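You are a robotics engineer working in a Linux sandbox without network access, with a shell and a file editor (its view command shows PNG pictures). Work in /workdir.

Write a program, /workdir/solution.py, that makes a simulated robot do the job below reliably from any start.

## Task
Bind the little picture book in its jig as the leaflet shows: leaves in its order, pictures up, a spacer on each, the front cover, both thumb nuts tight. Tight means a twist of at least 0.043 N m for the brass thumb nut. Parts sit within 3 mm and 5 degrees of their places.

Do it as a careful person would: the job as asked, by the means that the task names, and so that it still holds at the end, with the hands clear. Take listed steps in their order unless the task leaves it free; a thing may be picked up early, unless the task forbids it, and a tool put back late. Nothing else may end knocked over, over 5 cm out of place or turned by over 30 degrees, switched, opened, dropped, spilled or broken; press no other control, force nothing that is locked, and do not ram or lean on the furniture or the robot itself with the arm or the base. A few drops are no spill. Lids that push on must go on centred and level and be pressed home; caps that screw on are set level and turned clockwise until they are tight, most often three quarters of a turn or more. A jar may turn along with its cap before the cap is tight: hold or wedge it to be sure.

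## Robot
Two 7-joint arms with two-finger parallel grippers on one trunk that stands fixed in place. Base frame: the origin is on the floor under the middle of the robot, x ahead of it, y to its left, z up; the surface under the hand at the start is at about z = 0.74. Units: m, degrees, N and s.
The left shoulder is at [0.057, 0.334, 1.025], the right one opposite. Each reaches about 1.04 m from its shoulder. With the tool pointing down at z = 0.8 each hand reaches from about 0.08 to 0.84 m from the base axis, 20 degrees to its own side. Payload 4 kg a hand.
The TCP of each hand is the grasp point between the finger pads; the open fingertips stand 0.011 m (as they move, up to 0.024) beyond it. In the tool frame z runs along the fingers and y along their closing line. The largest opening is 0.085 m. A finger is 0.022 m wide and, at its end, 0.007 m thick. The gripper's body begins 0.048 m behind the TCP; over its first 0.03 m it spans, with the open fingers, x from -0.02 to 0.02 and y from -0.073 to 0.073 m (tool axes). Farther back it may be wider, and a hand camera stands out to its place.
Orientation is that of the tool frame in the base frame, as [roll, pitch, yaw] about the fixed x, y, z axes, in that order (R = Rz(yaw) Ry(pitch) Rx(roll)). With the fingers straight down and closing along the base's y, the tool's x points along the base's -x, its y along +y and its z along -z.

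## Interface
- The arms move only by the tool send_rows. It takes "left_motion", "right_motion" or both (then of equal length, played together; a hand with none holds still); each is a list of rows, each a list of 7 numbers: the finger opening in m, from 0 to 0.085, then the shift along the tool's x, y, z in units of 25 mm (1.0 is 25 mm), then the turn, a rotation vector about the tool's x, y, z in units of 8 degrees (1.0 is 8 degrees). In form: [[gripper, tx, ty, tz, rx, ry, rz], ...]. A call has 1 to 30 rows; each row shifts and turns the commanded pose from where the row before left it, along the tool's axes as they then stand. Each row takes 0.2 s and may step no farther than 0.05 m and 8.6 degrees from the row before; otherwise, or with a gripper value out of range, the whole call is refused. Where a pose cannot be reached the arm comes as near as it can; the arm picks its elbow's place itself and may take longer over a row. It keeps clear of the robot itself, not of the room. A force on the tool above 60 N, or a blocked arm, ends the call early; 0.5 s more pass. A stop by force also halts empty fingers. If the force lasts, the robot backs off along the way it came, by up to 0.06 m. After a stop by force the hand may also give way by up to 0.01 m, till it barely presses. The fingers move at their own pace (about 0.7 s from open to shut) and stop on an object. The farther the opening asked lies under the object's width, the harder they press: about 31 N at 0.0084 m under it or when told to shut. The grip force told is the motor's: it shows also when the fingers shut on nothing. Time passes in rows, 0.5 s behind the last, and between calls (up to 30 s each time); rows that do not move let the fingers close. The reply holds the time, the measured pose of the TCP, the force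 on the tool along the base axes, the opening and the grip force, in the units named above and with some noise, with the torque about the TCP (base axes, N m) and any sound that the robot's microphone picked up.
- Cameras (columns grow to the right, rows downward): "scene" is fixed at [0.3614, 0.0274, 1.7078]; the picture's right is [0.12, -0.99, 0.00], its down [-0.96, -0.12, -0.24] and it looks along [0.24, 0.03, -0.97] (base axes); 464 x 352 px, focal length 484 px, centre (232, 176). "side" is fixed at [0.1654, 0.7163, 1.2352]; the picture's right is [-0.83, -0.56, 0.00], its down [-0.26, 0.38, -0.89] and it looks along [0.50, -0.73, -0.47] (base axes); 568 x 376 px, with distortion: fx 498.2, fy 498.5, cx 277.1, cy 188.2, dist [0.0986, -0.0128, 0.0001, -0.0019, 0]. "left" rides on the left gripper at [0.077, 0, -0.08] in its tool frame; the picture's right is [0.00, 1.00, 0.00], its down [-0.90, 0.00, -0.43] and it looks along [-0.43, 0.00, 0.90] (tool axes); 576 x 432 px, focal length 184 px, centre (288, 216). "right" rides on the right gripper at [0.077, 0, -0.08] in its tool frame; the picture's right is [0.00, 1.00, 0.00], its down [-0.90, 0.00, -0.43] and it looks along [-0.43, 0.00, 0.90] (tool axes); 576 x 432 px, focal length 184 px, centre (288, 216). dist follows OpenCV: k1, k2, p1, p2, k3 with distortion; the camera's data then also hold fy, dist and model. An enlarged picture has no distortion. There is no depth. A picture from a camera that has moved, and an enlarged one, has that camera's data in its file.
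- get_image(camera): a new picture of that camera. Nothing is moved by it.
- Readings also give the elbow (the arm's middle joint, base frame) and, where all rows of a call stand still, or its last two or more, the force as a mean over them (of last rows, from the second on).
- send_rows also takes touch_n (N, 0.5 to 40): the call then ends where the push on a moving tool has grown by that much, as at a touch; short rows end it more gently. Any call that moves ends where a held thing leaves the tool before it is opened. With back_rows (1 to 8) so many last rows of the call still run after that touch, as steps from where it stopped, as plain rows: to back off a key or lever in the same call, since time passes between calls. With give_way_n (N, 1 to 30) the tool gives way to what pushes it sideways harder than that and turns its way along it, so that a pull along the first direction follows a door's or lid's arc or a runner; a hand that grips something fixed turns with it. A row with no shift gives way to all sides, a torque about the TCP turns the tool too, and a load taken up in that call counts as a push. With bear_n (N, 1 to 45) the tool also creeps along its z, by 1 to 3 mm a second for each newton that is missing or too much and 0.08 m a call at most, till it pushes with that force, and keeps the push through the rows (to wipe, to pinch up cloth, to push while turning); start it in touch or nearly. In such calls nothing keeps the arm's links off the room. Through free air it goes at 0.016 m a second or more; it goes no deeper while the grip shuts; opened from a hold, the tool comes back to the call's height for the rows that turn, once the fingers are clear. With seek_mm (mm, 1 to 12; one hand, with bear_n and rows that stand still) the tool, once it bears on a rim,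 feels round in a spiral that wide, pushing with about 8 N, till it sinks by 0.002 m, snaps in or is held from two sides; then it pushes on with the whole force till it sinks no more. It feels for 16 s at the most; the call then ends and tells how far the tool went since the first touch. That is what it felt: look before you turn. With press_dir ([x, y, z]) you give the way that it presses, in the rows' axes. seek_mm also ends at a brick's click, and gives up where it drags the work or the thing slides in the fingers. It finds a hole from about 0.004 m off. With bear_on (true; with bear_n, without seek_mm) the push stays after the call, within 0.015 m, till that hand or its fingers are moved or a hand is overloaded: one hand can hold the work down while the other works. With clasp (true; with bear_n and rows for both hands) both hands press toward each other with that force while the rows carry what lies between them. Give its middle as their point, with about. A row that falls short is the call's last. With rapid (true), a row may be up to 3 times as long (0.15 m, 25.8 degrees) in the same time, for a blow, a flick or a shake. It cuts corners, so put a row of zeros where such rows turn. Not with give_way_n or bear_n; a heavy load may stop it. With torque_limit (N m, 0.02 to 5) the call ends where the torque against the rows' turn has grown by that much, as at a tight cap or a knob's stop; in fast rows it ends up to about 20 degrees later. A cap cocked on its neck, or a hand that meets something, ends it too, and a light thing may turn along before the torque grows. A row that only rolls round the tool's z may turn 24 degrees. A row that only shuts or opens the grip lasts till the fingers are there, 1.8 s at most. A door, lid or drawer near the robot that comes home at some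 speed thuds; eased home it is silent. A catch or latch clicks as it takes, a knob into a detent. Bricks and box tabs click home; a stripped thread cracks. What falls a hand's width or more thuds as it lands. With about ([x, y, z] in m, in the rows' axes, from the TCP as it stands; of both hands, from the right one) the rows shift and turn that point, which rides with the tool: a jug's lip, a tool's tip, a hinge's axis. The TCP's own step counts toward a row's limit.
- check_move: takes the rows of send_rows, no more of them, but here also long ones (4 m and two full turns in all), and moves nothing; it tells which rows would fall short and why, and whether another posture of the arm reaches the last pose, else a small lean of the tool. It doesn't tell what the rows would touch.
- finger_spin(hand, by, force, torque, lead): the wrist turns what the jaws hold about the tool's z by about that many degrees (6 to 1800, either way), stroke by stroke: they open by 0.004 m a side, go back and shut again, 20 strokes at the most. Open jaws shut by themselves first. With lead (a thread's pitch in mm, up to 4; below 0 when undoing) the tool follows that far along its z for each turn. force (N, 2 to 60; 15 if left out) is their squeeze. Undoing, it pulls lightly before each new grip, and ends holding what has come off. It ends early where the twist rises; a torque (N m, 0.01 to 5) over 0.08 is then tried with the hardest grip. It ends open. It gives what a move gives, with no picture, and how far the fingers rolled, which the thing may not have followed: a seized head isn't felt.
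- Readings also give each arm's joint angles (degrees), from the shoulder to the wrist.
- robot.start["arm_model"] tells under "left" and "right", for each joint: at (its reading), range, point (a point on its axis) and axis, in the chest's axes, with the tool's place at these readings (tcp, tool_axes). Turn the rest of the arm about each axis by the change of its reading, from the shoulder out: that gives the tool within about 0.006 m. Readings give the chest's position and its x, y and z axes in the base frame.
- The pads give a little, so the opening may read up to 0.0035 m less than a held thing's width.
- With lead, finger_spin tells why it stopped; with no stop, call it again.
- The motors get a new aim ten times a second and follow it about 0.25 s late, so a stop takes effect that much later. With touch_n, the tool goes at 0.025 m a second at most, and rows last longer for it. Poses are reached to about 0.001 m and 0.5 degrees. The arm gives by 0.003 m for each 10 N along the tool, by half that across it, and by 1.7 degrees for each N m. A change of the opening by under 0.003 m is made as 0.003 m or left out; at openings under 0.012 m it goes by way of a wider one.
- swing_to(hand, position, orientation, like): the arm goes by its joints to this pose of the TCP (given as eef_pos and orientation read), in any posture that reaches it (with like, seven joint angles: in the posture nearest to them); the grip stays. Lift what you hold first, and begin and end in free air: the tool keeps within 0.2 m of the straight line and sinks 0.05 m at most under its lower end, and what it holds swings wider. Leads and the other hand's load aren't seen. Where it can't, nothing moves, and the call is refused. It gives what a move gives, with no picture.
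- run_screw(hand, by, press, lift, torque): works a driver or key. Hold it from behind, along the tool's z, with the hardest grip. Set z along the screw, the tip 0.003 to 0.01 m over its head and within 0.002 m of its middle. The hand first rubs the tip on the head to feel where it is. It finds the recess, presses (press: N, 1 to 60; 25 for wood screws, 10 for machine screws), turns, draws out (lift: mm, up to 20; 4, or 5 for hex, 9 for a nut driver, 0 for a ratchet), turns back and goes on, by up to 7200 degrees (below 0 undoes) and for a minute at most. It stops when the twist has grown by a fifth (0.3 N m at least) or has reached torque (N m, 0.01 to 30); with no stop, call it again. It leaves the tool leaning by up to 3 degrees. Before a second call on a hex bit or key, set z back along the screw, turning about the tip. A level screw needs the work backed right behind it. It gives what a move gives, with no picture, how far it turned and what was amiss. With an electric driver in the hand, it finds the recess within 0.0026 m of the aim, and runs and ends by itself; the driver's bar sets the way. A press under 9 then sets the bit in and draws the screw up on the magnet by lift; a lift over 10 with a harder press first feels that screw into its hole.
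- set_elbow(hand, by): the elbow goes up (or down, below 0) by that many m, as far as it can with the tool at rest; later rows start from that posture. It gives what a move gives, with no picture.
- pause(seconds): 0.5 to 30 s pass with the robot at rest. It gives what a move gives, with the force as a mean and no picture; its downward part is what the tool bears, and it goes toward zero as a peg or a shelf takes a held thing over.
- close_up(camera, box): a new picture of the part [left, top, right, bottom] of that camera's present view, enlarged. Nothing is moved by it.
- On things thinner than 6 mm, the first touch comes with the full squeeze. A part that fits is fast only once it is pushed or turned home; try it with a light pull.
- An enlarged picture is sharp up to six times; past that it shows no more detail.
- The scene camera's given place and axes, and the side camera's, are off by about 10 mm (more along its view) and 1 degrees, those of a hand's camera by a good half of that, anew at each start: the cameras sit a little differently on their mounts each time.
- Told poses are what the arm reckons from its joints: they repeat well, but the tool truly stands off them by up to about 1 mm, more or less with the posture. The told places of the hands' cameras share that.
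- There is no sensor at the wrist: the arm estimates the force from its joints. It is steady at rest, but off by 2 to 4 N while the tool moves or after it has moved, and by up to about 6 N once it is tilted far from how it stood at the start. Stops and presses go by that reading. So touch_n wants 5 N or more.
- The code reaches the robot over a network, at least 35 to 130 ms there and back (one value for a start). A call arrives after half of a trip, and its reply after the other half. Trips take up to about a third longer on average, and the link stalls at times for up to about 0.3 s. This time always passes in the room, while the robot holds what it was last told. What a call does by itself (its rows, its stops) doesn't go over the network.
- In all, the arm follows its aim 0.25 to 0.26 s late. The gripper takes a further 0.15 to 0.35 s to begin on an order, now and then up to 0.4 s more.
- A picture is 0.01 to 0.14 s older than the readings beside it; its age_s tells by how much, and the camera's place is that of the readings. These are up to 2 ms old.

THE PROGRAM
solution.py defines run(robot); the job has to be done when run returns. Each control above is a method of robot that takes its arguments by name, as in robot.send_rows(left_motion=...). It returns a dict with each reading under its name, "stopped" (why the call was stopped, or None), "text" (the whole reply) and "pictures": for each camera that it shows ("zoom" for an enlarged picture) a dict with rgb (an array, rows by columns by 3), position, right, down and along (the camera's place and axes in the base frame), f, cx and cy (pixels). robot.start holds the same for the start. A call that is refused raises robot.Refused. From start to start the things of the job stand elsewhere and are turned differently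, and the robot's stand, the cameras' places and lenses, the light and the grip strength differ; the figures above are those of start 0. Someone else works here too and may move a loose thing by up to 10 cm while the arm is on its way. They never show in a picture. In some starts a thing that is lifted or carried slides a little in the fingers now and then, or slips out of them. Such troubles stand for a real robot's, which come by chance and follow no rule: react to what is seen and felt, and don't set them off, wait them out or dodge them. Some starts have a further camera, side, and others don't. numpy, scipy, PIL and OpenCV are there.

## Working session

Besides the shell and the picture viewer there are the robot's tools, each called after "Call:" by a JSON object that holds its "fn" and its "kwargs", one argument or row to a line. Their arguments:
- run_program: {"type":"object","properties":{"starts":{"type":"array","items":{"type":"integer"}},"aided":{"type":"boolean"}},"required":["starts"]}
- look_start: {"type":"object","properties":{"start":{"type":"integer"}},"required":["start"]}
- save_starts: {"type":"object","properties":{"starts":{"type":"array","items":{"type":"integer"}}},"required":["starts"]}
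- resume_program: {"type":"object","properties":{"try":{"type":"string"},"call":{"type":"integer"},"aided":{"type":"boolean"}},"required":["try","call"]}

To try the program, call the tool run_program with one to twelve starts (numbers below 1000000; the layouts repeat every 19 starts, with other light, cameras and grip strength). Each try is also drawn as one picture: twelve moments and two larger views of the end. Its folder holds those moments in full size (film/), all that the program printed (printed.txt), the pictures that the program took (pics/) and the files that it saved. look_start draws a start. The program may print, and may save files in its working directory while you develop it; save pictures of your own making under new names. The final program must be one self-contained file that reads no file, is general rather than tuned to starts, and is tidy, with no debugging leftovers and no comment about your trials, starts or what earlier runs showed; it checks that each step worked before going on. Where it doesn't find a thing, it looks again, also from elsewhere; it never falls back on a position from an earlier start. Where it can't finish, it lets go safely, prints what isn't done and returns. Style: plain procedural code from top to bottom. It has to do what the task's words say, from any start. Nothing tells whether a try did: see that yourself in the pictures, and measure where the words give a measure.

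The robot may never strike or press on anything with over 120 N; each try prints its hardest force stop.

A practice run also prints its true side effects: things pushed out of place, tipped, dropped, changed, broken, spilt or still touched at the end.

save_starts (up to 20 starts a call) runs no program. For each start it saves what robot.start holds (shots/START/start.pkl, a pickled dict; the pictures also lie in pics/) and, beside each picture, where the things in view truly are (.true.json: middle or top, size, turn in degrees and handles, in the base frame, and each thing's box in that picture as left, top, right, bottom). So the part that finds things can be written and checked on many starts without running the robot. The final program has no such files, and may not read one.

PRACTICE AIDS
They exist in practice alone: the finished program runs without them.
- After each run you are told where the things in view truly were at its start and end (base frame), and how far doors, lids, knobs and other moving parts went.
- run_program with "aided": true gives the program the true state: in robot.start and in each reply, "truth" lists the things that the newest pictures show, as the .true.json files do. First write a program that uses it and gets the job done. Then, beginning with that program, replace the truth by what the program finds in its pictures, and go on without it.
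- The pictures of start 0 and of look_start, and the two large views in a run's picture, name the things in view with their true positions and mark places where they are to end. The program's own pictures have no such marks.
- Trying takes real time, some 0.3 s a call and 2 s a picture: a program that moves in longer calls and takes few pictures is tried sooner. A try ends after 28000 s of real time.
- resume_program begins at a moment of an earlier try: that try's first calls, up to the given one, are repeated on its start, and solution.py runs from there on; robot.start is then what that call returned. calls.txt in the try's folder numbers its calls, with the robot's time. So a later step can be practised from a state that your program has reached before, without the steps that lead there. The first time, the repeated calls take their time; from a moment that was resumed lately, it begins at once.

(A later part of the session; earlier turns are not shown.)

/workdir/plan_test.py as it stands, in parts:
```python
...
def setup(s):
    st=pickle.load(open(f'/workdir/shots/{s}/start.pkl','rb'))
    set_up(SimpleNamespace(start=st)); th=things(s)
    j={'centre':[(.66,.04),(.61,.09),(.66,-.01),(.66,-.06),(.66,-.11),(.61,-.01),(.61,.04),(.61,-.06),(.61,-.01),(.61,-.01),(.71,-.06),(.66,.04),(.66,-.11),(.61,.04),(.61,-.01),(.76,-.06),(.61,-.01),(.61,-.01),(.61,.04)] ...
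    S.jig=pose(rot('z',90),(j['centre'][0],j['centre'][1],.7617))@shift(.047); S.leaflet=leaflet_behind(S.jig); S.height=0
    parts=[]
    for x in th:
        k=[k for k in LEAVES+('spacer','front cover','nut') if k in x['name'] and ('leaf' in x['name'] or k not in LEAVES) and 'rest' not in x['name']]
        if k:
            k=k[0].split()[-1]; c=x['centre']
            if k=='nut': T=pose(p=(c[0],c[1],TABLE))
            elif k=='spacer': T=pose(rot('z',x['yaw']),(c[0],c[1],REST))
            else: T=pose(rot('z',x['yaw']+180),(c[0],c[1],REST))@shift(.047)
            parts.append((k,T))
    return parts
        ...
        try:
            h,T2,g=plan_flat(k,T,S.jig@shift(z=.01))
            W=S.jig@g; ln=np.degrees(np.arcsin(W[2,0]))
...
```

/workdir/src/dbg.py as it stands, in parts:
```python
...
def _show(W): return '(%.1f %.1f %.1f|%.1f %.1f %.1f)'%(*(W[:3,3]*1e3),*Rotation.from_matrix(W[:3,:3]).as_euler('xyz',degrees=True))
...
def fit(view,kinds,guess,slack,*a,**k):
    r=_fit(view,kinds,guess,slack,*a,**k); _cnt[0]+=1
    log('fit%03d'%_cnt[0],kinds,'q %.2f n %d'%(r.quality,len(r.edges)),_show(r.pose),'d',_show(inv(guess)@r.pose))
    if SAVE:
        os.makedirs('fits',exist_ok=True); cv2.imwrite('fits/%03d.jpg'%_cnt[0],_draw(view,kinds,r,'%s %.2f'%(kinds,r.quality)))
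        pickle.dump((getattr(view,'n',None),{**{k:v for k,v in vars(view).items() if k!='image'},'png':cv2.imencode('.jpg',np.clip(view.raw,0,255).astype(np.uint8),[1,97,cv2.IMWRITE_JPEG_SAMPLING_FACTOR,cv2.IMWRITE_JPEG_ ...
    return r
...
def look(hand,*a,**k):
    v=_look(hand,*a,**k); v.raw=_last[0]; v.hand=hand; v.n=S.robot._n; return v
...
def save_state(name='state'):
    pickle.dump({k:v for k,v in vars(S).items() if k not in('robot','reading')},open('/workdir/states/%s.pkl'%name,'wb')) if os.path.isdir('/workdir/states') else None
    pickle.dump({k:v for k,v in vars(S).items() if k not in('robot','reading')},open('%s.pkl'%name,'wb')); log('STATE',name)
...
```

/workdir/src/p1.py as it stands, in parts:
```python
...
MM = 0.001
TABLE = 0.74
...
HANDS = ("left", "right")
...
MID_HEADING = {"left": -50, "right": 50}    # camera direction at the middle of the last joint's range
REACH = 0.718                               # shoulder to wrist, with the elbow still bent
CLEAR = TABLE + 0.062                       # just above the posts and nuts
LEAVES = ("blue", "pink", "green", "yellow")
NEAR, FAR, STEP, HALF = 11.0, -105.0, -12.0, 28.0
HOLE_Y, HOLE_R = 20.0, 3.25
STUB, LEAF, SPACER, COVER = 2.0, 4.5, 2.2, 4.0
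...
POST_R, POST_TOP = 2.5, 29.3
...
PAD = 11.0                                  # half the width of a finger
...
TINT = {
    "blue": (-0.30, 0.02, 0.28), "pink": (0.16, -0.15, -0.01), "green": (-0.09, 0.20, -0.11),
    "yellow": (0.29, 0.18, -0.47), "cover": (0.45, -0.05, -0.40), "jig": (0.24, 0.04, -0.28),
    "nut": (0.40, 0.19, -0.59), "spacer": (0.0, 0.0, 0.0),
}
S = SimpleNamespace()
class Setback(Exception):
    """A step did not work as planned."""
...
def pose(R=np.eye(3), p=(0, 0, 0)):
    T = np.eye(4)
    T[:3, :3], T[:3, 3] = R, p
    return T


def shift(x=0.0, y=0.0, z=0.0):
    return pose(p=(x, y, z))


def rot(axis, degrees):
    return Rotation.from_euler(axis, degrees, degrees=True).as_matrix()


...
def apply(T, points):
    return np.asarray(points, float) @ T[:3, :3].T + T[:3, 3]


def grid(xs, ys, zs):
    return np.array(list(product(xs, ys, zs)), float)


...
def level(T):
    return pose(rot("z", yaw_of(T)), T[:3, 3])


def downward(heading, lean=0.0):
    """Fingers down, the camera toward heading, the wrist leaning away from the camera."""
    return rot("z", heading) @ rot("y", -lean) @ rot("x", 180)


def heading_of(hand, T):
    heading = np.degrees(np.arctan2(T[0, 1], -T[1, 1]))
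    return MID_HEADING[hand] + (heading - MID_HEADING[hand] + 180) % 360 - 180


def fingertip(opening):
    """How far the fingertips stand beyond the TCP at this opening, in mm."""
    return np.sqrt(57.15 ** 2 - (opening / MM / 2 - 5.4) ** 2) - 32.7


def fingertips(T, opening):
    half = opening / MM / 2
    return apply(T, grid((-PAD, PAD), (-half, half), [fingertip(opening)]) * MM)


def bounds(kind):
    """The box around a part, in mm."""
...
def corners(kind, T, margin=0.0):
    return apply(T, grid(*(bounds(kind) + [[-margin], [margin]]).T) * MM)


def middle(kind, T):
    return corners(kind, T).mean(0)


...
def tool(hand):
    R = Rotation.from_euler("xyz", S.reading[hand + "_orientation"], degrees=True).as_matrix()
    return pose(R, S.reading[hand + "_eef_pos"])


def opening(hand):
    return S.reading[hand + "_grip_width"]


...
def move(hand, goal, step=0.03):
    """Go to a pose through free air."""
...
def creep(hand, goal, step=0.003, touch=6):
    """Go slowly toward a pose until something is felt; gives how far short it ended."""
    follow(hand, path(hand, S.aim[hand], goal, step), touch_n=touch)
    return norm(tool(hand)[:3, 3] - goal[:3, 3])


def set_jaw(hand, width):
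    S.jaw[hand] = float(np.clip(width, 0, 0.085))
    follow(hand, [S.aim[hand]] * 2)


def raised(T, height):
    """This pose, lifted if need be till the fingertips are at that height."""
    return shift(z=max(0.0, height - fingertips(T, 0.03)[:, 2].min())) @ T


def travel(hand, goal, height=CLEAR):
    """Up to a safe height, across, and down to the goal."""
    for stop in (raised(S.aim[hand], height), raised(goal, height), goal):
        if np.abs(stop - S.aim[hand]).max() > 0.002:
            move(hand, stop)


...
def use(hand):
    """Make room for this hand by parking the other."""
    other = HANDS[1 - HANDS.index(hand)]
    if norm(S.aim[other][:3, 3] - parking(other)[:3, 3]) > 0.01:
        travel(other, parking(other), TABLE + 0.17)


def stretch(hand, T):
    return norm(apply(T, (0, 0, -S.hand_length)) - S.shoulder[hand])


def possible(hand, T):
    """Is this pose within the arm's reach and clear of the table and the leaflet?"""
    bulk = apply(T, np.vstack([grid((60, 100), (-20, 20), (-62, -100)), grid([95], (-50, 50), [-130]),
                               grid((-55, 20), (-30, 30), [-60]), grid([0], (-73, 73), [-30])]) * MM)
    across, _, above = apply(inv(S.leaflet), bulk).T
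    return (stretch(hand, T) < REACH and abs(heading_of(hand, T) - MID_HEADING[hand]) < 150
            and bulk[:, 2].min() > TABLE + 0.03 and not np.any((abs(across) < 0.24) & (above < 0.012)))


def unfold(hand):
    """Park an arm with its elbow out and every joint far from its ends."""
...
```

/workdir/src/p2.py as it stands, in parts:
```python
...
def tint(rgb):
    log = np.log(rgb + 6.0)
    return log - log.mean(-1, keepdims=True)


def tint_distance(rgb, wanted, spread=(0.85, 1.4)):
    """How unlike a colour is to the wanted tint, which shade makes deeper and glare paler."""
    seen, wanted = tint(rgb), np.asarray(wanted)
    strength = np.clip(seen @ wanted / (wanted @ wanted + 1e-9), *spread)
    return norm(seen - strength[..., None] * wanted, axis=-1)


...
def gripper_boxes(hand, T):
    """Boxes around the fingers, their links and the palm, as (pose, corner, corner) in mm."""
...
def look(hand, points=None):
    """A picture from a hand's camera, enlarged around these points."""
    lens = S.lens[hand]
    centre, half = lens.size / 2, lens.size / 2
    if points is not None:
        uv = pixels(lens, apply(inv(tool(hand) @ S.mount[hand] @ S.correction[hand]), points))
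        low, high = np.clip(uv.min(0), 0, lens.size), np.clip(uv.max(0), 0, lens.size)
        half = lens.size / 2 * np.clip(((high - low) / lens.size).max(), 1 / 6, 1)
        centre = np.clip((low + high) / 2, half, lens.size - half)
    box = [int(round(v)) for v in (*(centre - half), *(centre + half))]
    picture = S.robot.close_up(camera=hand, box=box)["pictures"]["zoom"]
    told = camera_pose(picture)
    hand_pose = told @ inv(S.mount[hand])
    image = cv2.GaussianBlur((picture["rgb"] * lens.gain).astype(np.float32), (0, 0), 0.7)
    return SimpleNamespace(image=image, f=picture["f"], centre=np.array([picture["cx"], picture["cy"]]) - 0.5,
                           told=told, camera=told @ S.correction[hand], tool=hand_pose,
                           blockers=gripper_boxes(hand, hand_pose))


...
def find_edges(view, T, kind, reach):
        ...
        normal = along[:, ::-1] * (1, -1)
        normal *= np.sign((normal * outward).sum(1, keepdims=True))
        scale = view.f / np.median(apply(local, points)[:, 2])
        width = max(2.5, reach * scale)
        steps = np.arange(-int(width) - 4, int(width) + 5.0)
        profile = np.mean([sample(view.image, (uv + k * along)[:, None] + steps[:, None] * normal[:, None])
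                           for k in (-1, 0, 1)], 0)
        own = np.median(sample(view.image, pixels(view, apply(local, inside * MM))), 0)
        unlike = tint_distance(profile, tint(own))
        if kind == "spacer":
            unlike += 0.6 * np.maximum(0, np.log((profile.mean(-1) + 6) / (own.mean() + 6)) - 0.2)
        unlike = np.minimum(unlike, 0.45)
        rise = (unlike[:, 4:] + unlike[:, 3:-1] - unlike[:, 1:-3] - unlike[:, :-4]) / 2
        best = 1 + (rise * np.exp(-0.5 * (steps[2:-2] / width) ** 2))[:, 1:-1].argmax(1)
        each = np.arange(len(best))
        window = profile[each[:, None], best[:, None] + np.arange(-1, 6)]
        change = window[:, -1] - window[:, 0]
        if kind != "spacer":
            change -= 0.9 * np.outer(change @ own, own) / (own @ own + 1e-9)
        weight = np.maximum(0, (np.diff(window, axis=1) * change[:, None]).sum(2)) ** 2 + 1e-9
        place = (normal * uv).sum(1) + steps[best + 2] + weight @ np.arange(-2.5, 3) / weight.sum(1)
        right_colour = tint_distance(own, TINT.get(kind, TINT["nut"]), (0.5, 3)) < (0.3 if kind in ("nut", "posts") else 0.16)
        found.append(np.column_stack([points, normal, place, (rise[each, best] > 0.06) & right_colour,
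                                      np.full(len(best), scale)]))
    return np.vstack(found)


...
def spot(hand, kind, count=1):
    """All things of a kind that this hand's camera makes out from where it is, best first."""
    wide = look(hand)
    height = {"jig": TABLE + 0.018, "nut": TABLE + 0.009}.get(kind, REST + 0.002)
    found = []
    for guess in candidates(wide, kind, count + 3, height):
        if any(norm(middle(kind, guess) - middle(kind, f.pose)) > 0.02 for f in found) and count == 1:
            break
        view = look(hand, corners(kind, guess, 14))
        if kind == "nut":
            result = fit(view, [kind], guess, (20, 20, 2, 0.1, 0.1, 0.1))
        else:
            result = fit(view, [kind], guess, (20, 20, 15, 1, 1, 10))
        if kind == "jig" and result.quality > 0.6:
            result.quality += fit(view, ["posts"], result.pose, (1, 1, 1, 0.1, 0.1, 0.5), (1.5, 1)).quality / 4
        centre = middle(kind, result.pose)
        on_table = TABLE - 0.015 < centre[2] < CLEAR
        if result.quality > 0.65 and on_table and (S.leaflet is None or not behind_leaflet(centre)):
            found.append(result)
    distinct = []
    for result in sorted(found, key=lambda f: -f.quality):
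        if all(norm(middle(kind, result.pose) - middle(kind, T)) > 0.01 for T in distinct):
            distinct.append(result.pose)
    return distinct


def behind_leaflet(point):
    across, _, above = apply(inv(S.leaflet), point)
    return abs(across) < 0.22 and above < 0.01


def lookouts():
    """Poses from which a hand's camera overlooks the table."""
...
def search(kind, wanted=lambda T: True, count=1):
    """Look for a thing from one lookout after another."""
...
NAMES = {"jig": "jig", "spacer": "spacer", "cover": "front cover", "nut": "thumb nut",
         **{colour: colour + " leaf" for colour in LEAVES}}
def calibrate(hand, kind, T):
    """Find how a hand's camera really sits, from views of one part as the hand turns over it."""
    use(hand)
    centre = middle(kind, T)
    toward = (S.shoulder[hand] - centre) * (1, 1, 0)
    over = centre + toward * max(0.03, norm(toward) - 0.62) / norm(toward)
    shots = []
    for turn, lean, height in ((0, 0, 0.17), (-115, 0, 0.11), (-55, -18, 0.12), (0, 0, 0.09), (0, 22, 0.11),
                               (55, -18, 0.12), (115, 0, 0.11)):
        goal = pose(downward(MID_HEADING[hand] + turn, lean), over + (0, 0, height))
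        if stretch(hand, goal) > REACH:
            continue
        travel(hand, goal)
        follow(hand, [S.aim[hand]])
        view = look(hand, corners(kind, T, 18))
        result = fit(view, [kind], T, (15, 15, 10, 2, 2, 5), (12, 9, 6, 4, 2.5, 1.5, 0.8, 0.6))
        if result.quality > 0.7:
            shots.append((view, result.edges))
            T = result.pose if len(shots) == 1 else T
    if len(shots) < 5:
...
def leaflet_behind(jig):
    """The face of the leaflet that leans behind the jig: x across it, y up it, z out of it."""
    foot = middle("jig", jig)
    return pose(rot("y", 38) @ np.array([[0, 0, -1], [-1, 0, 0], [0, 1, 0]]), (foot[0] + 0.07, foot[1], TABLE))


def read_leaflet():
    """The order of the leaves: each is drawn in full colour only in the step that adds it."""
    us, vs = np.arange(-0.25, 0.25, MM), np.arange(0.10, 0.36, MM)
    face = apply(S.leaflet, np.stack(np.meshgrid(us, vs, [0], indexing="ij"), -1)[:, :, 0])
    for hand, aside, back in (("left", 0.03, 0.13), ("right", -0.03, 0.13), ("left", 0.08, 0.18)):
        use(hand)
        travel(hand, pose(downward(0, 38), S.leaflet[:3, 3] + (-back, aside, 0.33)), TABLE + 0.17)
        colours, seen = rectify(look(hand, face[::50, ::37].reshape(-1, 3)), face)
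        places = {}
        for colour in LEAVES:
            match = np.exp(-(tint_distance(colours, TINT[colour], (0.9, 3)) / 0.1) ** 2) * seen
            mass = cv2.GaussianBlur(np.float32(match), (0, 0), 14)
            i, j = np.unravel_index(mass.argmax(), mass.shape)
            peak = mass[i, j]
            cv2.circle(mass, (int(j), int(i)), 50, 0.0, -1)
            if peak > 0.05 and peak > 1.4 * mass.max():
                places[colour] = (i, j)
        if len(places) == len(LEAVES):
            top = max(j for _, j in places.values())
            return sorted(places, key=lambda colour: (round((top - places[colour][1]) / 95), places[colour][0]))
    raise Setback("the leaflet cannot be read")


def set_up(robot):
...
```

Call:
{"fn": "resume_program", "kwargs": {
  "try": "runs/008_start0",
  "call": 156,
  "aided": true
}}

```text
start 0: the program ran to its end; ended at 166 s after 7 calls; force stops 0; side effects: none; picture: runs/009_start0/film.png
truly, at the start (base frame, m): blue picture leaf middle [0.604, 0.179, 0.756], turned 2.0 degrees; card spacer middle [0.52, 0.11, 0.755], turned -76.0 degrees; pink picture leaf middle [0.637, -0.179, 0.756], turned -3.0 degrees; card spacer middle [0.531, 0.068, 0.755], turned -76.0 degrees; green picture leaf middle [0.598, 0.339, 0.756], turned 2.0 degrees; card spacer middle [0.542, 0.025, 0.755], turned -76.0 degrees; yellow picture leaf middle [0.601, 0.259, 0.756], turned 2.0 degrees; card spacer middle [0.553, -0.018, 0.755], turned -76.0 degrees; front cover middle [0.642, -0.099, 0.756], turned -3.0 degrees; brass thumb nut middle [0.553, -0.082, 0.746], turned 14.0 degrees; brass thumb nut middle [0.483, -0.136, 0.746], turned 113.0 degrees; long leaf rest middle [0.601, 0.259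, 0.747], turned -88.0 degrees; blue pen barrel middle [0.518, -0.373, 0.794], turned -90.0 degrees; red pen barrel middle [0.56, -0.373, 0.794], turned -90.0 degrees; blue tape gun middle [0.479, 0.539, 0.769], turned 10.0 degrees; purple pen barrel middle [0.602, -0.373, 0.794], turned -90.0 degrees
truly, at the end (base frame, m): blue picture leaf middle [0.66, 0.04, 0.764], turned -90.0 degrees; card spacer middle [0.52, 0.11, 0.755], turned -76.0 degrees; pink picture leaf middle [0.659, 0.041, 0.769], turned -90.0 degrees; card spacer middle [0.531, 0.068, 0.755], turned -76.0 degrees; green picture leaf middle [0.598, 0.339, 0.756], turned 2.0 degrees; card spacer middle [0.542, 0.025, 0.755], turned -76.0 degrees; yellow picture leaf middle [0.601, 0.259, 0.756], turned 2.0 degrees; card spacer middle [0.66, 0.087, 0.765], turned -90.0 degrees; front cover middle [0.642, -0.099, 0.756], turned -3.0 degrees; brass thumb nut middle [0.553, -0.082, 0.746], turned 14.0 degrees; brass thumb nut middle [0.483, -0.136, 0.746], turned 113.0 degrees; back cover middle [0.66, 0.041, 0.775], turned -90.0 degrees; binding jig middle [0.66, 0.04, 0.751], turned -90.0 degrees; spacer rest middle [0.537, 0.046, 0.747], turned -76.0 degrees; binding leaflet middle [0.832, -0.002, 0.873], turned -91.0 degrees; short leaf rest middle [0.64, -0.139, 0.747], turned -93.0 degrees
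   TRUTH [('blue pictu', [0.661, 0.041, 0.764], -90.0, 0), ('pink pictu', [0.661, 0.04, 0.783], -90.0, 2), ('card space', [0.661, 0.088, 0.765], -90.0, 0), ('back cover', [0.66, 0.041, 0.775], -90.0, 0), ('binding ji', [0.66, 0.04, 0.751], -90.0, 0)]
 164.9 #4   mv r 2 (660.2 62.1 798.8|179.6 -3.9 89.8) err [-0.3  0.2  0.7] F [-1.0, -0.8, 1.4] Tz -0.2 w 0.0662 0.2 q [ 26  72 -25  31  22  78  51]  
 166.3 #5   mv r 4 (659.8 62.0 837.7|179.6 -4.0 89.8) err [-0.67  0.08  1.2 ] F [1.6, 0.2, 0.7] Tz -0.14 w 0.0662 0.0 q [ 27  70 -25  27  21  82  52]  
   TRUTH [('blue pictu', [0.66, 0.04, 0.764], -90.0, 0), ('pink pictu', [0.659, 0.041, 0.769], -90.0, 0), ('card space', [0.66, 0.087, 0.765], -90.0, 0), ('back cover', [0.66, 0.041, 0.775], -90.0, 0), ('binding ji', [0.66, 0.04, 0.751], -90.0, 0)]
 166.3 #8 fit003 ['pink'] q 0.99 n 306 (659.5 88.2 765.8|0.0 0.2 90.3) d (0.9 0.4 -0.3|0.0 0.2 0.2)
   SEATED pink q 0.99 (0.9 0.4 4.2|0.0 0.2 0.2) 4.5
```

```bash
cd /workdir && python3 - <<'EOF'
s=open('src/p1.py').read()
s=s.replace("REACH = 0.718                               # shoulder to wrist, with the elbow still bent",
            "REACH = 0.728                               # shoulder to wrist, with the elbow still bent")
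s=s.replace("(abs(across) < 0.24) & (above < 0.012)","(abs(across) < 0.225) & (above < 0.012)")
open('src/p1.py','w').write(s)

s=open('src/p2.py').read()
s=s.replace('''    return SimpleNamespace(image=image, f=picture["f"], centre=np.array([picture["cx"], picture["cy"]]) - 0.5,
                           told=told, camera=told @ S.correction[hand], tool=hand_pose,
                           blockers=gripper_boxes(hand, hand_pose))''','''    blockers = gripper_boxes(hand, hand_pose)
    if S.leaflet is not None:
        blockers.append((S.leaflet, (-220, -5, -8), (220, 345, -1)))
    return SimpleNamespace(image=image, f=picture["f"], centre=np.array([picture["cx"], picture["cy"]]) - 0.5,
                           told=told, camera=told @ S.correction[hand], tool=hand_pose, blockers=blockers)''')
s=s.replace('''        centre = middle(kind, result.pose)
        on_table = TABLE - 0.015 < centre[2] < CLEAR
        if result.quality > 0.65 and on_table and (S.leaflet is None or not behind_leaflet(centre)):
''','''        if result.quality > 0.65 and TABLE - 0.015 < middle(kind, result.pose)[2] < CLEAR:
''')
s=s.replace('''def behind_leaflet(point):
    across, _, above = apply(inv(S.leaflet), point)
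    return abs(across) < 0.22 and above < 0.01


''','')
s=s.replace("np.arange(-0.25, 0.25, MM), np.arange(0.10, 0.36, MM)","np.arange(-0.36, 0.3, MM), np.arange(0.10, 0.36, MM)")
s=s.replace('''            top = max(j for _, j in places.values())
''','''            S.leaflet = S.leaflet @ shift(np.mean([us[i] for i, _ in places.values()]) + 0.041)
            top = max(j for _, j in places.values())
''')
s=s.replace('''        unlike = tint_distance(profile, tint(own))
''','''        brass = kind in ("nut", "posts")
        unlike = tint_distance(profile, TINT["nut"], (0.6, 2.2)) if brass else tint_distance(profile, tint(own))
''')
s=s.replace('''        right_colour = tint_distance(own, TINT.get(kind, TINT["nut"]), (0.5, 3)) < (0.3 if kind in ("nut", "posts") else 0.16)
''','''        right_colour = unlike[each, best] < 0.2 if brass else tint_distance(own, TINT[kind], (0.5, 3)) < 0.16
''')
s=s.replace('''        if stretch(hand, goal) > REACH:
            continue''','''        if not possible(hand, goal):
            continue''')
open('src/p2.py','w').write(s)
EOF
cat > src/p3.py <<'EOF'


# ---------------------------------------------------------------- flat parts

def grip_on(kind, along, heading, lean):
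    """The tool's pose in the frame of a flat part that it holds by its two side edges."""
    angle = np.radians(abs(lean)) + 1e-6
    depth = 2.5 + 0.4 * PAD * np.sin(angle)
    height = depth + bounds(kind)[1, 2] / 2
    behind = -height * np.tan(angle)
    ahead = min(height / np.tan(angle), 2 * PAD / np.cos(angle) + behind)
    way = 1 if lean >= 0 else -1
    corner = np.array([-way * (ahead + behind) / 2, 0, -depth])
    tcp = corner - downward(0, lean) @ (-way * PAD, 0, fingertip(2 * HALF * MM))
    return shift(along * MM) @ pose(rot("z", heading)) @ pose(downward(0, lean), tcp * MM)


def strain(hand, stops):
    """How awkward these poses are for an arm; infinite if one cannot be taken."""
    if not all(stretch(hand, T) < REACH for T in stops) or not all(possible(hand, T) for T in stops):
        return np.inf
    longest = max(stretch(hand, T) for T in stops)
    twist = max(abs(heading_of(hand, T) - MID_HEADING[hand]) for T in stops)
    return twist / 60 + 30 * longest + 600 * max(0.0, longest - 0.705)


def plan_flat(kind, T):
    """The hand and grip that reach both the part and the posts, as upright as can be.

    Where the jig is far off, the part is threaded with a slight tilt, which its holes allow.
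    """
    holds = ((0, 0), (0, 180)) if kind == "spacer" else ((-24, 0), (-42, 0), (-58, 0))
    for tilts in ([0], (-3, 3), (-5, 5), (-7, 7)):
        options = []
        for (along, turn), heading, lean in product(holds, (0, 180), range(-12, 27, 2)):
            grip = grip_on(kind, along, heading, lean)
            start = T @ pose(rot("z", turn))
            for hand, tilt in product(HANDS, tilts):
                end = S.jig @ pose(rot("x", tilt))
                stops = [shift(z=z) @ P @ grip for P in (end, start) for z in (0.045, 0)]
                cost = strain(hand, stops) + abs(lean) * (1 if lean > 0 else 2) + abs(along) / 3
                options.append((cost, hand, start, grip, tilt))
        best = min(options, key=lambda option: option[0])
        if np.isfinite(best[0]):
            return best[1:]
    raise Setback(f"the {NAMES[kind]} is out of reach")


def steer(hand, goal, lead_in):
    """Come down on a pose from a little above; gives the aim that makes up for the joints' friction."""
    move(hand, shift(z=lead_in) @ goal)
    move(hand, goal, 0.003)
    return pose(p=goal[:3, 3] - tool(hand)[:3, 3]) @ S.aim[hand]


def posts():
    return [(S.jig, (-3, y - 3, 0), (3, y + 3, POST_TOP)) for y in (-HOLE_Y, HOLE_Y)]


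def in_hand(hand, kind):
    """Where the held part sits in the fingers now."""
    held = S.held[hand][1]
    view = look(hand, corners(kind, tool(hand) @ held, 10))
    view.blockers += posts()
    result = fit(view, [kind], view.tool @ held, (4, 1, 3, 3, 6, 2), (4, 2.5, 1.5, 0.8, 0.6))
    if result.quality < 0.5 or abs(opening(hand) - 2 * bounds(kind)[1, 1] * MM) > 0.002:
        raise Setback(f"the {NAMES[kind]} is not in the fingers")
    S.held[hand] = (kind, inv(view.tool) @ result.pose)
    return result.pose


def measure_jig(hand, extra=()):
    """Bring the jig's pose up to date from a picture."""
    view = look(hand, corners("jig", S.jig, 8))
    view.blockers += [(S.jig, (FAR - 2, -HALF - 2, -1), (NEAR + 2, HALF + 2, S.height + 1)), *extra]
    result = fit(view, ["jig"], S.jig, (6, 6, 0.6, 0.2, 0.2, 3))
    if result.quality < 0.6:
        raise Setback("the jig is not where it was")
    S.jig = level(result.pose)


def pick_flat(kind, T):
    hand, T, grip, tilt = plan_flat(kind, T)
    print("   PLAN", kind, hand, _show(grip), tilt)
    use(hand)
    S.jaw[hand] = 0.063
    travel(hand, shift(z=0.045) @ T @ grip)
    result = fit(look(hand, corners(kind, T, 14)), [kind], T, (10, 10, 5, 1, 1, 8))
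    if result.quality < 0.7:
        raise Setback(f"the {NAMES[kind]} is not where it was")
    T = result.pose
    aim = steer(hand, shift(z=0.012) @ T @ grip, 0.008)
    if creep(hand, shift(z=-0.012) @ aim) > 0.0015:
        move(hand, shift(z=0.001) @ tool(hand))
    set_jaw(hand, 0.052)
    if abs(opening(hand) - 2 * HALF * MM) > 0.002:
        raise Setback(f"the fingers missed the {NAMES[kind]}")
    S.held[hand] = (kind, inv(tool(hand)) @ T)
    move(hand, shift(z=0.02) @ S.aim[hand], 0.008)
    in_hand(hand, kind)
    return hand, tilt


def thread_flat(hand, kind, layer, tilt):
    def over(height):
        return S.jig @ pose(rot("x", tilt), (0, 0, (POST_TOP + height + abs(tilt) / 3) * MM)) @ inv(S.held[hand][1])

    travel(hand, over(9))
    part = in_hand(hand, kind)
    measure_jig(hand, [(part, *(bounds(kind) + [[-1.5], [1.5]]))])
    aim = steer(hand, over(2.5), 0.0065)
    drop = apply(inv(S.jig), fingertips(tool(hand), opening(hand)))[:, 2].min() - (layer + 1) * MM
    short = creep(hand, shift(z=-drop) @ aim)
    off = inv(S.jig) @ in_hand(hand, kind)
    print("   THREAD", kind, "short %.1f" % (short / MM), _show(off))
    if apply(off, grid([0], (-HOLE_Y, HOLE_Y), [0]) * MM)[:, 2].max() > (POST_TOP - 2) * MM:
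        raise Setback(f"the {NAMES[kind]} did not go on the posts")
    set_jaw(hand, 0.066)
    S.held[hand] = None
    move(hand, raised(S.aim[hand], CLEAR + 0.005), 0.01)
    S.height = max(S.height, layer + bounds(kind)[1, 2])
    measure_jig(hand)
    view = look(hand, corners(kind, S.jig @ shift(z=layer * MM), 12))
    view.blockers += posts()
    result = fit(view, [kind], S.jig @ shift(z=layer * MM), (2, 2, 8, 5, 5, 3))
    print("   SEATED", kind, "q %.2f" % result.quality, _show(inv(S.jig) @ result.pose), layer)


def survey():
    S.held, S.height, S.known = {hand: None for hand in HANDS}, 0.0, {}
    for hand in HANDS:
        unfold(hand)
    S.jig = search("jig")[0]
    S.leaflet = leaflet_behind(S.jig)
    order = read_leaflet()
    S.known["pink"] = search("pink")
    for kind in LEAVES + ("cover",):
        S.known[kind] = S.known.get(kind) or spot("right", kind)
    for hand in ("left", "right"):
        kind = min((k for k in LEAVES if S.known[k]), key=lambda k: norm(middle(k, S.known[k][0]) - S.shoulder[hand]))
        S.known[kind] = [calibrate(hand, kind, S.known[kind][0])]
    S.jig = level(search("jig")[0])
    S.known["spacer"] = spot("right", "spacer", 4)
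    return order
EOF
cat > src/e4.py <<'EOF'
def run(robot):
    set_up(robot)
    order=survey(); print(order,_show(S.jig),_show(S.leaflet)); save_state('s0')
    for i,kind in enumerate([k for c in order for k in (c,'spacer')]+['cover']):
        layer=(i//2)*LEAF+(STUB if kind=='spacer' else 0)
        if not S.known[kind]: S.known[kind]=search(kind)
        T=S.known[kind].pop(0)
        hand,tilt=pick_flat(kind,T)
        thread_flat(hand,kind,layer,tilt)
        save_state('s%d'%(i+1))
EOF
sed -i 's/h,T2,g=plan_flat(k,T,S.jig@shift(z=.01))/h,T2,g,tl=plan_flat(k,T)/; s/l%.0f.%(k\[:2\],h\[0\],heading_of(h,T2@g),heading_of(h,W),ln))/l%.0f x%.0f t%d st%.0f'"'"'%(k[:2],h[0],heading_of(h,T2@g),heading_of(h,W),ln,g[0,3]*1e3,tl,1e3*stretch(h,shift(z=.04)@S.jig@pose(rot("x",tl))@g)))/' plan_test.py
sed -i 's/S.leaflet=leaflet_behind(S.jig); S.height=0/S.leaflet=leaflet_behind(S.jig)@shift({3:-.135,7:-.07,16:-.05,17:-.05,8:-.04,15:-.04}.get(s,0)); S.height=0/' plan_test.py
time python3 plan_test.py | cut -c1-260; cat src/p1.py src/p2.py src/p3.py src/dbg.py src/e4.py > solution.py
```

```text
0 [  57.  334. 1025.] bl:l 2/-90 l0 x-24 t0 st670 | co:l -3/-90 l2 x-23 t0 st665 | gr:l 2/-90 l0 x-24 t0 st670 | pi:r 177/90 l8 x-26 t0 st704 | sp:l -76/-90 l0 x-0 t0 st660 | sp:l -76/-90 l0 x-0 t0 st660 | sp:l -76/-90 l0 x-0 t0 st660 | sp:l -76/-90 l0 x-0 t0 
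1 [  56.  334. 1025.] bl:l 8/-90 l0 x-24 t0 st605 | co:l 7/-90 l0 x-24 t0 st605 | gr:l 8/-90 l0 x-24 t0 st605 | pi:l 7/-90 l0 x-24 t0 st605 | sp:l -83/-90 l0 x-0 t0 st597 | sp:l -83/-90 l0 x-0 t0 st597 | sp:l -83/-90 l0 x-0 t0 st597 | sp:l -83/-90 l0 x-0 t0 st
2 [  59.  335. 1025.] bl:l 18/-90 l0 x-24 t0 st689 | co:r 184/90 l0 x-24 t0 st703 | gr:l 18/-90 l0 x-24 t0 st689 | pi:r 184/90 l0 x-24 t0 st703 | sp:l -90/-90 l0 x-0 t0 st679 | sp:l -90/-90 l0 x-0 t0 st679 | sp:l -90/-90 l0 x-0 t0 st679 | sp:l -90/-90 l0 x-0 t
3 [  60.  335. 1025.] bl:r 189/90 l0 x-24 t0 st681 | co:r 146/90 l0 x-24 t0 st681 | gr:l 9/-90 l4 x-23 t0 st702 | pi:r 146/90 l0 x-24 t0 st681 | sp:r 83/90 l0 x0 t0 st691 | sp:r 83/90 l0 x0 t0 st691 | sp:r 83/90 l0 x0 t0 st691 | sp:r 83/90 l0 x0 t0 st691 | ye:
4 [  61.  335. 1025.] bl:r 175/90 l0 x-24 t0 st660 | co:r 172/90 l0 x-24 t0 st660 | gr:l -5/-90 l12 x-21 t0 st703 | pi:r 172/90 l0 x-24 t0 st660 | sp:r 101/90 l0 x0 t0 st670 | sp:r 101/90 l0 x0 t0 st670 | sp:r 101/90 l0 x0 t0 st670 | sp:r 101/90 l0 x0 t0 st670
5 [  59.  335. 1025.] bl:l -4/-90 l0 x-24 t0 st647 | co:r 177/90 l0 x-24 t0 st660 | gr:l -4/-90 l0 x-24 t0 st647 | pi:r 177/90 l0 x-24 t0 st660 | sp:l -69/-90 l0 x-0 t0 st635 | sp:l -69/-90 l0 x-0 t0 st635 | sp:l -69/-90 l0 x-0 t0 st635 | sp:l -69/-90 l0 x-0 t
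6 [  59.  335. 1025.] bl:l -2/-90 l0 x-24 t0 st624 | co:l 3/-90 l0 x-24 t0 st624 | gr:l -2/-90 l0 x-24 t0 st624 | pi:r 183/90 l0 x-24 t0 st687 | sp:l -83/-90 l0 x-0 t0 st614 | sp:l -83/-90 l0 x-0 t0 st614 | sp:l -83/-90 l0 x-0 t0 st614 | sp:l -83/-90 l0 x-0 t0
7 [  60.  335. 1025.] bl:l 8/-90 l0 x-24 t0 st672 | co:r 160/90 l0 x-24 t0 st635 | gr:l 8/-90 l0 x-24 t0 st672 | pi:r 160/90 l0 x-24 t0 st635 | sp:r 110/90 l0 x0 t0 st647 | sp:r 110/90 l0 x0 t0 st647 | sp:r 110/90 l0 x0 t0 st647 | sp:r 110/90 l0 x0 t0 st647 | 
8 [  59.  335. 1025.] bl:l -11/-90 l0 x-24 t0 st647 | co:r 187/90 l0 x-24 t0 st660 | gr:l -11/-90 l0 x-24 t0 st647 | pi:r 187/90 l0 x-24 t0 st660 | sp:l -104/-90 l0 x-0 t0 st635 | sp:l -104/-90 l0 x-0 t0 st635 | sp:l -104/-90 l0 x-0 t0 st635 | sp:l -104/-90 l0
9 [  57.  334. 1025.] bl:l 3/-90 l0 x-24 t0 st648 | co:r 180/90 l0 x-24 t0 st661 | gr:l 3/-90 l0 x-24 t0 st648 | pi:r 180/90 l0 x-24 t0 st661 | sp:l -89/-90 l0 x-0 t0 st637 | sp:l -89/-90 l0 x-0 t0 st637 | sp:l -89/-90 l0 x-0 t0 st637 | sp:l -89/-90 l0 x-0 t0 
10 [  60.  336. 1025.] bl:l 5/-90 l20 x-20 t0 st707 | co:r 178/90 l8 x-26 t0 st706 | gr:l 5/-90 l20 x-20 t0 st707 | pi:r 178/90 l8 x-26 t0 st706 | sp:r 87/90 l12 x-3 t0 st706 | sp:r 87/90 l12 x-3 t0 st706 | sp:r 87/90 l12 x-3 t0 st706 | sp:r 87/90 l12 x-3 t0 s
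11 [  57.  334. 1025.] bl:l 1/-90 l0 x-24 t0 st669 | co:l -5/-90 l8 x-22 t0 st652 | gr:l 1/-90 l0 x-24 t0 st669 | pi:r 175/90 l8 x-26 t0 st704 | sp:l -88/-90 l0 x-0 t0 st660 | sp:l -88/-90 l0 x-0 t0 st660 | sp:l -88/-90 l0 x-0 t0 st660 | sp:l -88/-90 l0 x-0 t0
12 [  61.  335. 1025.] bl:r 182/90 l0 x-24 t0 st659 | co:r 180/90 l0 x-24 t0 st659 | gr:l 2/-90 l12 x-21 t0 st703 | pi:r 180/90 l0 x-24 t0 st659 | sp:r 82/90 l0 x0 t0 st668 | sp:r 82/90 l0 x0 t0 st668 | sp:r 82/90 l0 x0 t0 st668 | sp:r 82/90 l0 x0 t0 st668 | y
13 [  63.  326. 1025.] bl:l -2/-90 l0 x-24 t0 st616 | co:l -2/-90 l0 x-24 t0 st616 | gr:l -2/-90 l0 x-24 t0 st616 | pi:r 178/90 l0 x-24 t0 st687 | sp:l -89/-90 l0 x-0 t0 st606 | sp:l -89/-90 l0 x-0 t0 st606 | sp:l -89/-90 l0 x-0 t0 st606 | sp:l -89/-90 l0 x-0 
14 [  60.  335. 1025.] bl:l 0/-90 l0 x-24 t0 st646 | co:r 13/-90 l0 x-24 t0 st660 | gr:l 0/-90 l0 x-24 t0 st646 | pi:r 13/-90 l0 x-24 t0 st660 | sp:l -81/-90 l0 x-0 t0 st634 | sp:l -81/-90 l0 x-0 t0 st634 | sp:l -81/-90 l0 x-0 t0 st634 | sp:l -81/-90 l0 x-0 t0
15 [  59.  335. 1025.] bl:l -11/-90 l26 x-20 t-5 st718 | co:r 190/90 l8 x-26 t-5 st727 | gr:l -11/-90 l26 x-20 t-5 st718 | pi:r 190/90 l8 x-26 t-5 st727 | sp:r 92/90 l22 x-3 t-3 st721 | sp:r 92/90 l22 x-3 t-3 st721 | sp:r 92/90 l22 x-3 t-3 st721 | sp:r 92/90 l
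16 [  59.  335. 1025.] bl:l 1/-90 l0 x-24 t0 st647 | co:r 173/90 l0 x-24 t0 st659 | gr:l 1/-90 l0 x-24 t0 st647 | pi:r 173/90 l0 x-24 t0 st659 | sp:l -73/-90 l0 x-0 t0 st635 | sp:l -73/-90 l0 x-0 t0 st635 | sp:l -73/-90 l0 x-0 t0 st635 | sp:l -73/-90 l0 x-0 t0
17 [  59.  335. 1025.] bl:l -13/-90 l0 x-24 t0 st646 | co:r 175/90 l0 x-24 t0 st659 | gr:l -13/-90 l0 x-24 t0 st646 | pi:r 175/90 l0 x-24 t0 st659 | sp:l -104/-90 l0 x-0 t0 st635 | sp:l -104/-90 l0 x-0 t0 st635 | sp:l -104/-90 l0 x-0 t0 st635 | sp:l -104/-90 l
18 [  64.  326. 1025.] bl:l 6/-90 l0 x-24 t0 st615 | co:l 6/-90 l0 x-24 t0 st615 | gr:l 6/-90 l0 x-24 t0 st615 | pi:r 186/90 l0 x-24 t0 st686 | sp:l -96/-90 l0 x-0 t0 st605 | sp:l -96/-90 l0 x-0 t0 st605 | sp:l -96/-90 l0 x-0 t0 st605 | sp:l -96/-90 l0 x-0 t0 
real	0m8.624s
user	0m8.383s
sys	0m0.243s
```

Call:
{"fn": "run_program", "kwargs": {
  "starts": [0,15],
  "aided": true
}}

```text
start 0: the program crashed; ended at 180 s after 158 calls; force stops 0; side effects: none; picture: runs/010_start0/film.png
truly, at the start (base frame, m): blue picture leaf middle [0.604, 0.179, 0.756], turned 2.0 degrees; card spacer middle [0.52, 0.11, 0.755], turned -76.0 degrees; pink picture leaf middle [0.637, -0.179, 0.756], turned -3.0 degrees; card spacer middle [0.531, 0.068, 0.755], turned -76.0 degrees; green picture leaf middle [0.598, 0.339, 0.756], turned 2.0 degrees; card spacer middle [0.542, 0.025, 0.755], turned -76.0 degrees; yellow picture leaf middle [0.601, 0.259, 0.756], turned 2.0 degrees; card spacer middle [0.553, -0.018, 0.755], turned -76.0 degrees; front cover middle [0.642, -0.099, 0.756], turned -3.0 degrees; brass thumb nut middle [0.553, -0.082, 0.746], turned 14.0 degrees; brass thumb nut middle [0.483, -0.136, 0.746], turned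 113.0 degrees; long leaf rest middle [0.601, 0.259, 0.747], turned -88.0 degrees; blue pen barrel middle [0.518, -0.373, 0.794], turned -90.0 degrees; red pen barrel middle [0.56, -0.373, 0.794], turned -90.0 degrees; blue tape gun middle [0.479, 0.539, 0.769], turned 10.0 degrees; purple pen barrel middle [0.602, -0.373, 0.794], turned -90.0 degrees
truly, at the end (base frame, m): blue picture leaf middle [0.66, 0.041, 0.764], turned -90.0 degrees; card spacer middle [0.52, 0.11, 0.755], turned -76.0 degrees; pink picture leaf middle [0.66, 0.041, 0.769], turned -91.0 degrees; card spacer middle [0.531, 0.068, 0.755], turned -76.0 degrees; green picture leaf middle [0.598, 0.339, 0.756], turned 2.0 degrees; card spacer middle [0.542, 0.025, 0.755], turned -76.0 degrees; yellow picture leaf middle [0.601, 0.259, 0.756], turned 2.0 degrees; card spacer middle [0.659, 0.088, 0.765], turned -90.0 degrees; front cover middle [0.642, -0.099, 0.756], turned -3.0 degrees; brass thumb nut middle [0.553, -0.082, 0.746], turned 14.0 degrees; brass thumb nut middle [0.483, -0.136, 0.746], turned 113.0 degrees; back cover middle [0.66, 0.041, 0.775], turned -90.0 degrees; binding jig middle [0.66, 0.04, 0.751], turned -90.0 degrees; binding leaflet middle [0.832, -0.002, 0.873], turned -91.0 degrees; spacer rest middle [0.537, 0.046, 0.747], turned -76.0 degrees; short leaf rest middle [0.64, -0.139, 0.747], turned -93.0 degrees
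r [-0.6   0.18  1.2 ] F [0.7, -0.9, 0.9] Tz -0.09 w 0.0559 18.4 q [ 28  73 -26  25  23  83  52]  
 173.5 #151   mv r 10 (659.3 62.8 800.2|-179.6 -2.4 89.7) err [-1.34  0.94 15.39] F [0.0, -1.6, 1.0] Tz 0.13 w 0.0559 17.9 q [ 28  74 -26  25  23  82  52] {'touch_n': 6} stopped in row 7 (right hand): the force on the tool changed by as much as was asked; the commanded pose now lies on the row's line, as far along as t
 173.5 #152 fit058 ['pink'] q 0.99 n 161 (659.8 88.0 781.0|-0.3 -0.9 89.9) d (0.0 -0.0 0.3|-0.4 -0.7 -0.0)
   THREAD pink short 15.5 (1.0 0.6 19.9|-0.3 -0.9 -0.1)
 174.8 #153   mv r 2 (659.6 62.9 800.9|-179.6 -2.4 89.7) err [0.3 0.1 0.7] F [-1.0, -2.2, 1.4] Tz 0.06 w 0.0662 0.0 q [ 28  74 -26  25  23  82  52]  
 176.2 #154   mv r 4 (660.3 62.2 832.0|-179.6 -2.5 89.7) err [ 0.97 -0.61  0.82] F [0.7, 0.6, 0.7] Tz -0.17 w 0.0662 0.2 q [ 28  73 -26  22  22  86  52]  
 176.2 #155 fit059 ['jig'] q 1.00 n 238 (660.4 86.7 761.3|0.0 -0.2 90.0) d (-0.3 0.0 0.1|0.0 -0.2 -0.0)
 176.2 #156 fit060 ['pink'] q 1.00 n 311 (660.9 87.9 766.0|0.1 0.1 89.1) d (1.3 -0.5 0.2|0.1 0.1 -0.9)
   SEATED pink q 1.00 (1.3 -0.5 4.7|0.1 0.1 -0.9) 4.5
 176.2 #156 STATE s3
   PLAN spacer left (-0.0 -0.0 17.3|180.0 0.0 180.0) 0
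 178.4 #157   mv r 4 (658.0 61.2 916.8|179.9 -2.7 89.8) err [ -1.43  -1.55 -17.38] F [-0.1, -0.9, 0.5] Tz -0.24 w 0.0662 0.1 q [ 31  73 -25   5  22 101  56]  
 179.6 #158   mv r 1 (656.8 60.8 925.3|179.8 -2.8 89.8) err [-2.63 -1.95 -8.88] F [-1.1, -0.3, 1.1] Tz -0.17 w 0.0662 0.1 q [ 32  73 -22   2  19 103  57]  
 180.3 #159   mv r 1 (656.1 60.8 926.9|179.9 -2.8 89.8) err [-3.33 -1.95 -7.28] F [1.0, -0.2, 0.4] Tz -0.08 w 0.0662 0.1 q [ 32  73 -22   3  19 103  56]  
Traceback (most recent call last):
  File "solution.py", line 870, in run
    hand,tilt=pick_flat(kind,T)
              ~~~~~~~~~^^^^^^^^
  File "solution.py", line 757, in pick_flat
    use(hand)
    ~~~^^^^^^
  File "solution.py", line 218, in use
    travel(other, parking(other), TABLE + 0.17)
    ~~~~~~^^^^^^^^^^^^^^^^^^^^^^^^^^^^^^^^^^^^^
  File "solution.py", line 207, in travel
    move(hand, stop)
    ~~~~^^^^^^^^^^^^
  File "solution.py", line 184, in move
    raise Setback(f"the {hand} hand falls short of its aim")
<run_path>.Setback: the right hand falls short of its aim

start 15: the program crashed; ended at 159 s after 130 calls; force stops 0; side effects: none; picture: runs/010_start15/film.png
truly, at the start (base frame, m): blue picture leaf middle [0.678, 0.086, 0.756], turned -11.0 degrees; card spacer middle [0.651, -0.002, 0.755], turned -88.0 degrees; pink picture leaf middle [0.754, -0.283, 0.756], turned 10.0 degrees; card spacer middle [0.653, -0.046, 0.755], turned -88.0 degrees; green picture leaf middle [0.71, 0.243, 0.756], turned -11.0 degrees; card spacer middle [0.654, -0.09, 0.755], turned -88.0 degrees; yellow picture leaf middle [0.694, 0.164, 0.756], turned -11.0 degrees; card spacer middle [0.656, -0.134, 0.755], turned -88.0 degrees; front cover middle [0.74, -0.204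, 0.756], turned 10.0 degrees; brass thumb nut middle [0.592, -0.13, 0.746], turned -169.0 degrees; brass thumb nut middle [0.638, -0.241, 0.746], turned 115.0 degrees; long leaf rest middle [0.694, 0.164, 0.747], turned -101.0 degrees; blue pen barrel middle [0.618, -0.473, 0.794], turned -90.0 degrees; red pen barrel middle [0.66, -0.473, 0.794], turned -90.0 degrees; blue tape gun middle [0.579, 0.439, 0.769], turned 10.0 degrees; red pen refill middle [0.618, -0.519, 0.806], turned -90.0 degrees
truly, at the end (base frame, m): blue picture leaf middle [0.76, -0.06, 0.764], turned -90.0 degrees; card spacer middle [0.651, -0.002, 0.755], turned -88.0 degrees; pink picture leaf middle [0.754, -0.283, 0.756], turned 10.0 degrees; card spacer middle [0.653, -0.046, 0.755], turned -88.0 degrees; green picture leaf middle [0.71, 0.243, 0.756], turned -11.0 degrees; card spacer middle [0.76, -0.012, 0.765], turned -90.0 degrees; yellow picture leaf middle [0.694, 0.164, 0.756], turned -11.0 degrees; card spacer middle [0.656, -0.134, 0.755], turned -88.0 degrees; front cover middle [0.74, -0.204, 0.756], turned 10.0 degrees; brass thumb nut middle [0.592, -0.13, 0.746], turned -169.0 degrees; brass thumb nut middle [0.638, -0.241, 0.746], turned 115.0 degrees; back cover middle [0.76, -0.06, 0.775], turned -90.0 degrees; binding jig middle [0.76, -0.06, 0.751], turned -90.0 degrees; spacer rest middle [0.653, -0.068, 0.747], turned -88.0 degrees; binding leaflet middle [0.933, -0.021, 0.873], turned -90.0 degrees; short leaf rest middle [0.747, -0.244, 0.747], turned -80.0 degrees
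truly, parts that move: brown carton right bottom flap turns from 90 (shut) to 0 (open) degrees: -0 at the start, -0 to -0 on the way, -0 at the end
1   mv r 1 (758.4 -15.6 818.1|176.4 -20.4 91.2) err [-0.34 -0.95 -0.51] F [2.5, 0.1, 1.0] Tz 0.13 w 0.0559 18.1 q [  9  77 -46  25  27  74  66]  
 150.7 #122   mv r 3 (758.5 -15.2 811.9|176.4 -20.4 91.1) err [-0.24 -0.55 -0.21] F [1.3, 0.3, 2.0] Tz 0.07 w 0.0559 18.2 q [  9  77 -46  25  27  73  67]  
 152.8 #123   mv r 8 (758.8 -14.4 789.2|176.4 -20.4 91.2) err [-0.15 -0.24 -0.2 ] F [0.5, 0.2, 2.5] Tz 0.08 w 0.0559 17.7 q [  9  78 -46  26  28  71  67] {'touch_n': 6} 
 152.8 #124 fit049 ['spacer'] q 0.97 n 66 (759.9 -12.2 771.9|-2.9 0.1 89.8) d (0.1 0.0 0.1|0.2 0.1 -0.1)
   THREAD spacer short 0.3 (0.7 -0.1 9.9|-2.9 0.1 -0.2)
 154.2 #125   mv r 2 (758.8 -14.3 789.3|176.4 -20.4 91.2) err [-0.14 -0.11 -0.08] F [0.4, 0.3, 2.5] Tz 0.08 w 0.0665 0.1 q [  9  78 -46  26  28  71  67]  
 155.8 #126   mv r 5 (759.8 -14.3 834.5|176.4 -20.4 91.2) err [ 0.88 -0.1   0.7 ] F [1.7, -0.3, 1.2] Tz 0.1 w 0.0665 0.0 q [ 10  76 -46  22  27  76  67]  
 155.8 #127 fit050 ['jig'] q 1.00 n 137 (760.0 -13.1 761.8|0.0 0.0 90.1) d (-0.2 -0.2 -0.2|0.0 0.0 0.1)
 155.8 #128 fit051 ['spacer'] q 0.98 n 82 (759.9 -12.4 764.3|-0.6 -1.8 90.1) d (0.7 0.1 0.4|-0.6 -1.8 0.0)
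   SEATED spacer q 0.98 (0.7 0.1 2.4|-0.6 -1.8 0.0) 2.0
 155.8 #128 STATE s2
   PLAN pink right (-25.6 0.0 17.9|180.0 -6.0 0.0) -7
 157.2 #129   mv r 15 (753.8 -60.4 832.9|176.8 -17.9 108.0) err [ 21.09 227.07   6.19] F [1.8, -1.7, -0.1] Tz 0.04 w 0.0636 0.1 q [ 13  82 -46   2  28  94  91]  
 158.2 #130   mv r 12 (751.6 -71.1 832.3|176.7 -17.5 111.2) err [ 18.89 216.37   5.59] F [0.6, -1.2, 0.9] Tz 0.25 w 0.0636 0.1 q [ 13  82 -46   2  28  95  95]  
 159.3 #131   mv r 12 (749.1 -80.5 831.9|176.5 -17.0 114.8) err [ 16.39 206.97   5.19] F [0.4, -0.6, 1.3] Tz 0.01 w 0.0636 0.0 q [ 12  82 -46   2  28  96  99]  
Traceback (most recent call last):
  File "solution.py", line 870, in run
    hand,tilt=pick_flat(kind,T)
              ~~~~~~~~~^^^^^^^^
  File "solution.py", line 759, in pick_flat
    travel(hand, shift(z=0.045) @ T @ grip)
    ~~~~~~^^^^^^^^^^^^^^^^^^^^^^^^^^^^^^^^^
  File "solution.py", line 207, in travel
    move(hand, stop)
    ~~~~^^^^^^^^^^^^
  File "solution.py", line 184, in move
    raise Setback(f"the {hand} hand falls short of its aim")
<run_path>.Setback: the right hand falls short of its aim
```

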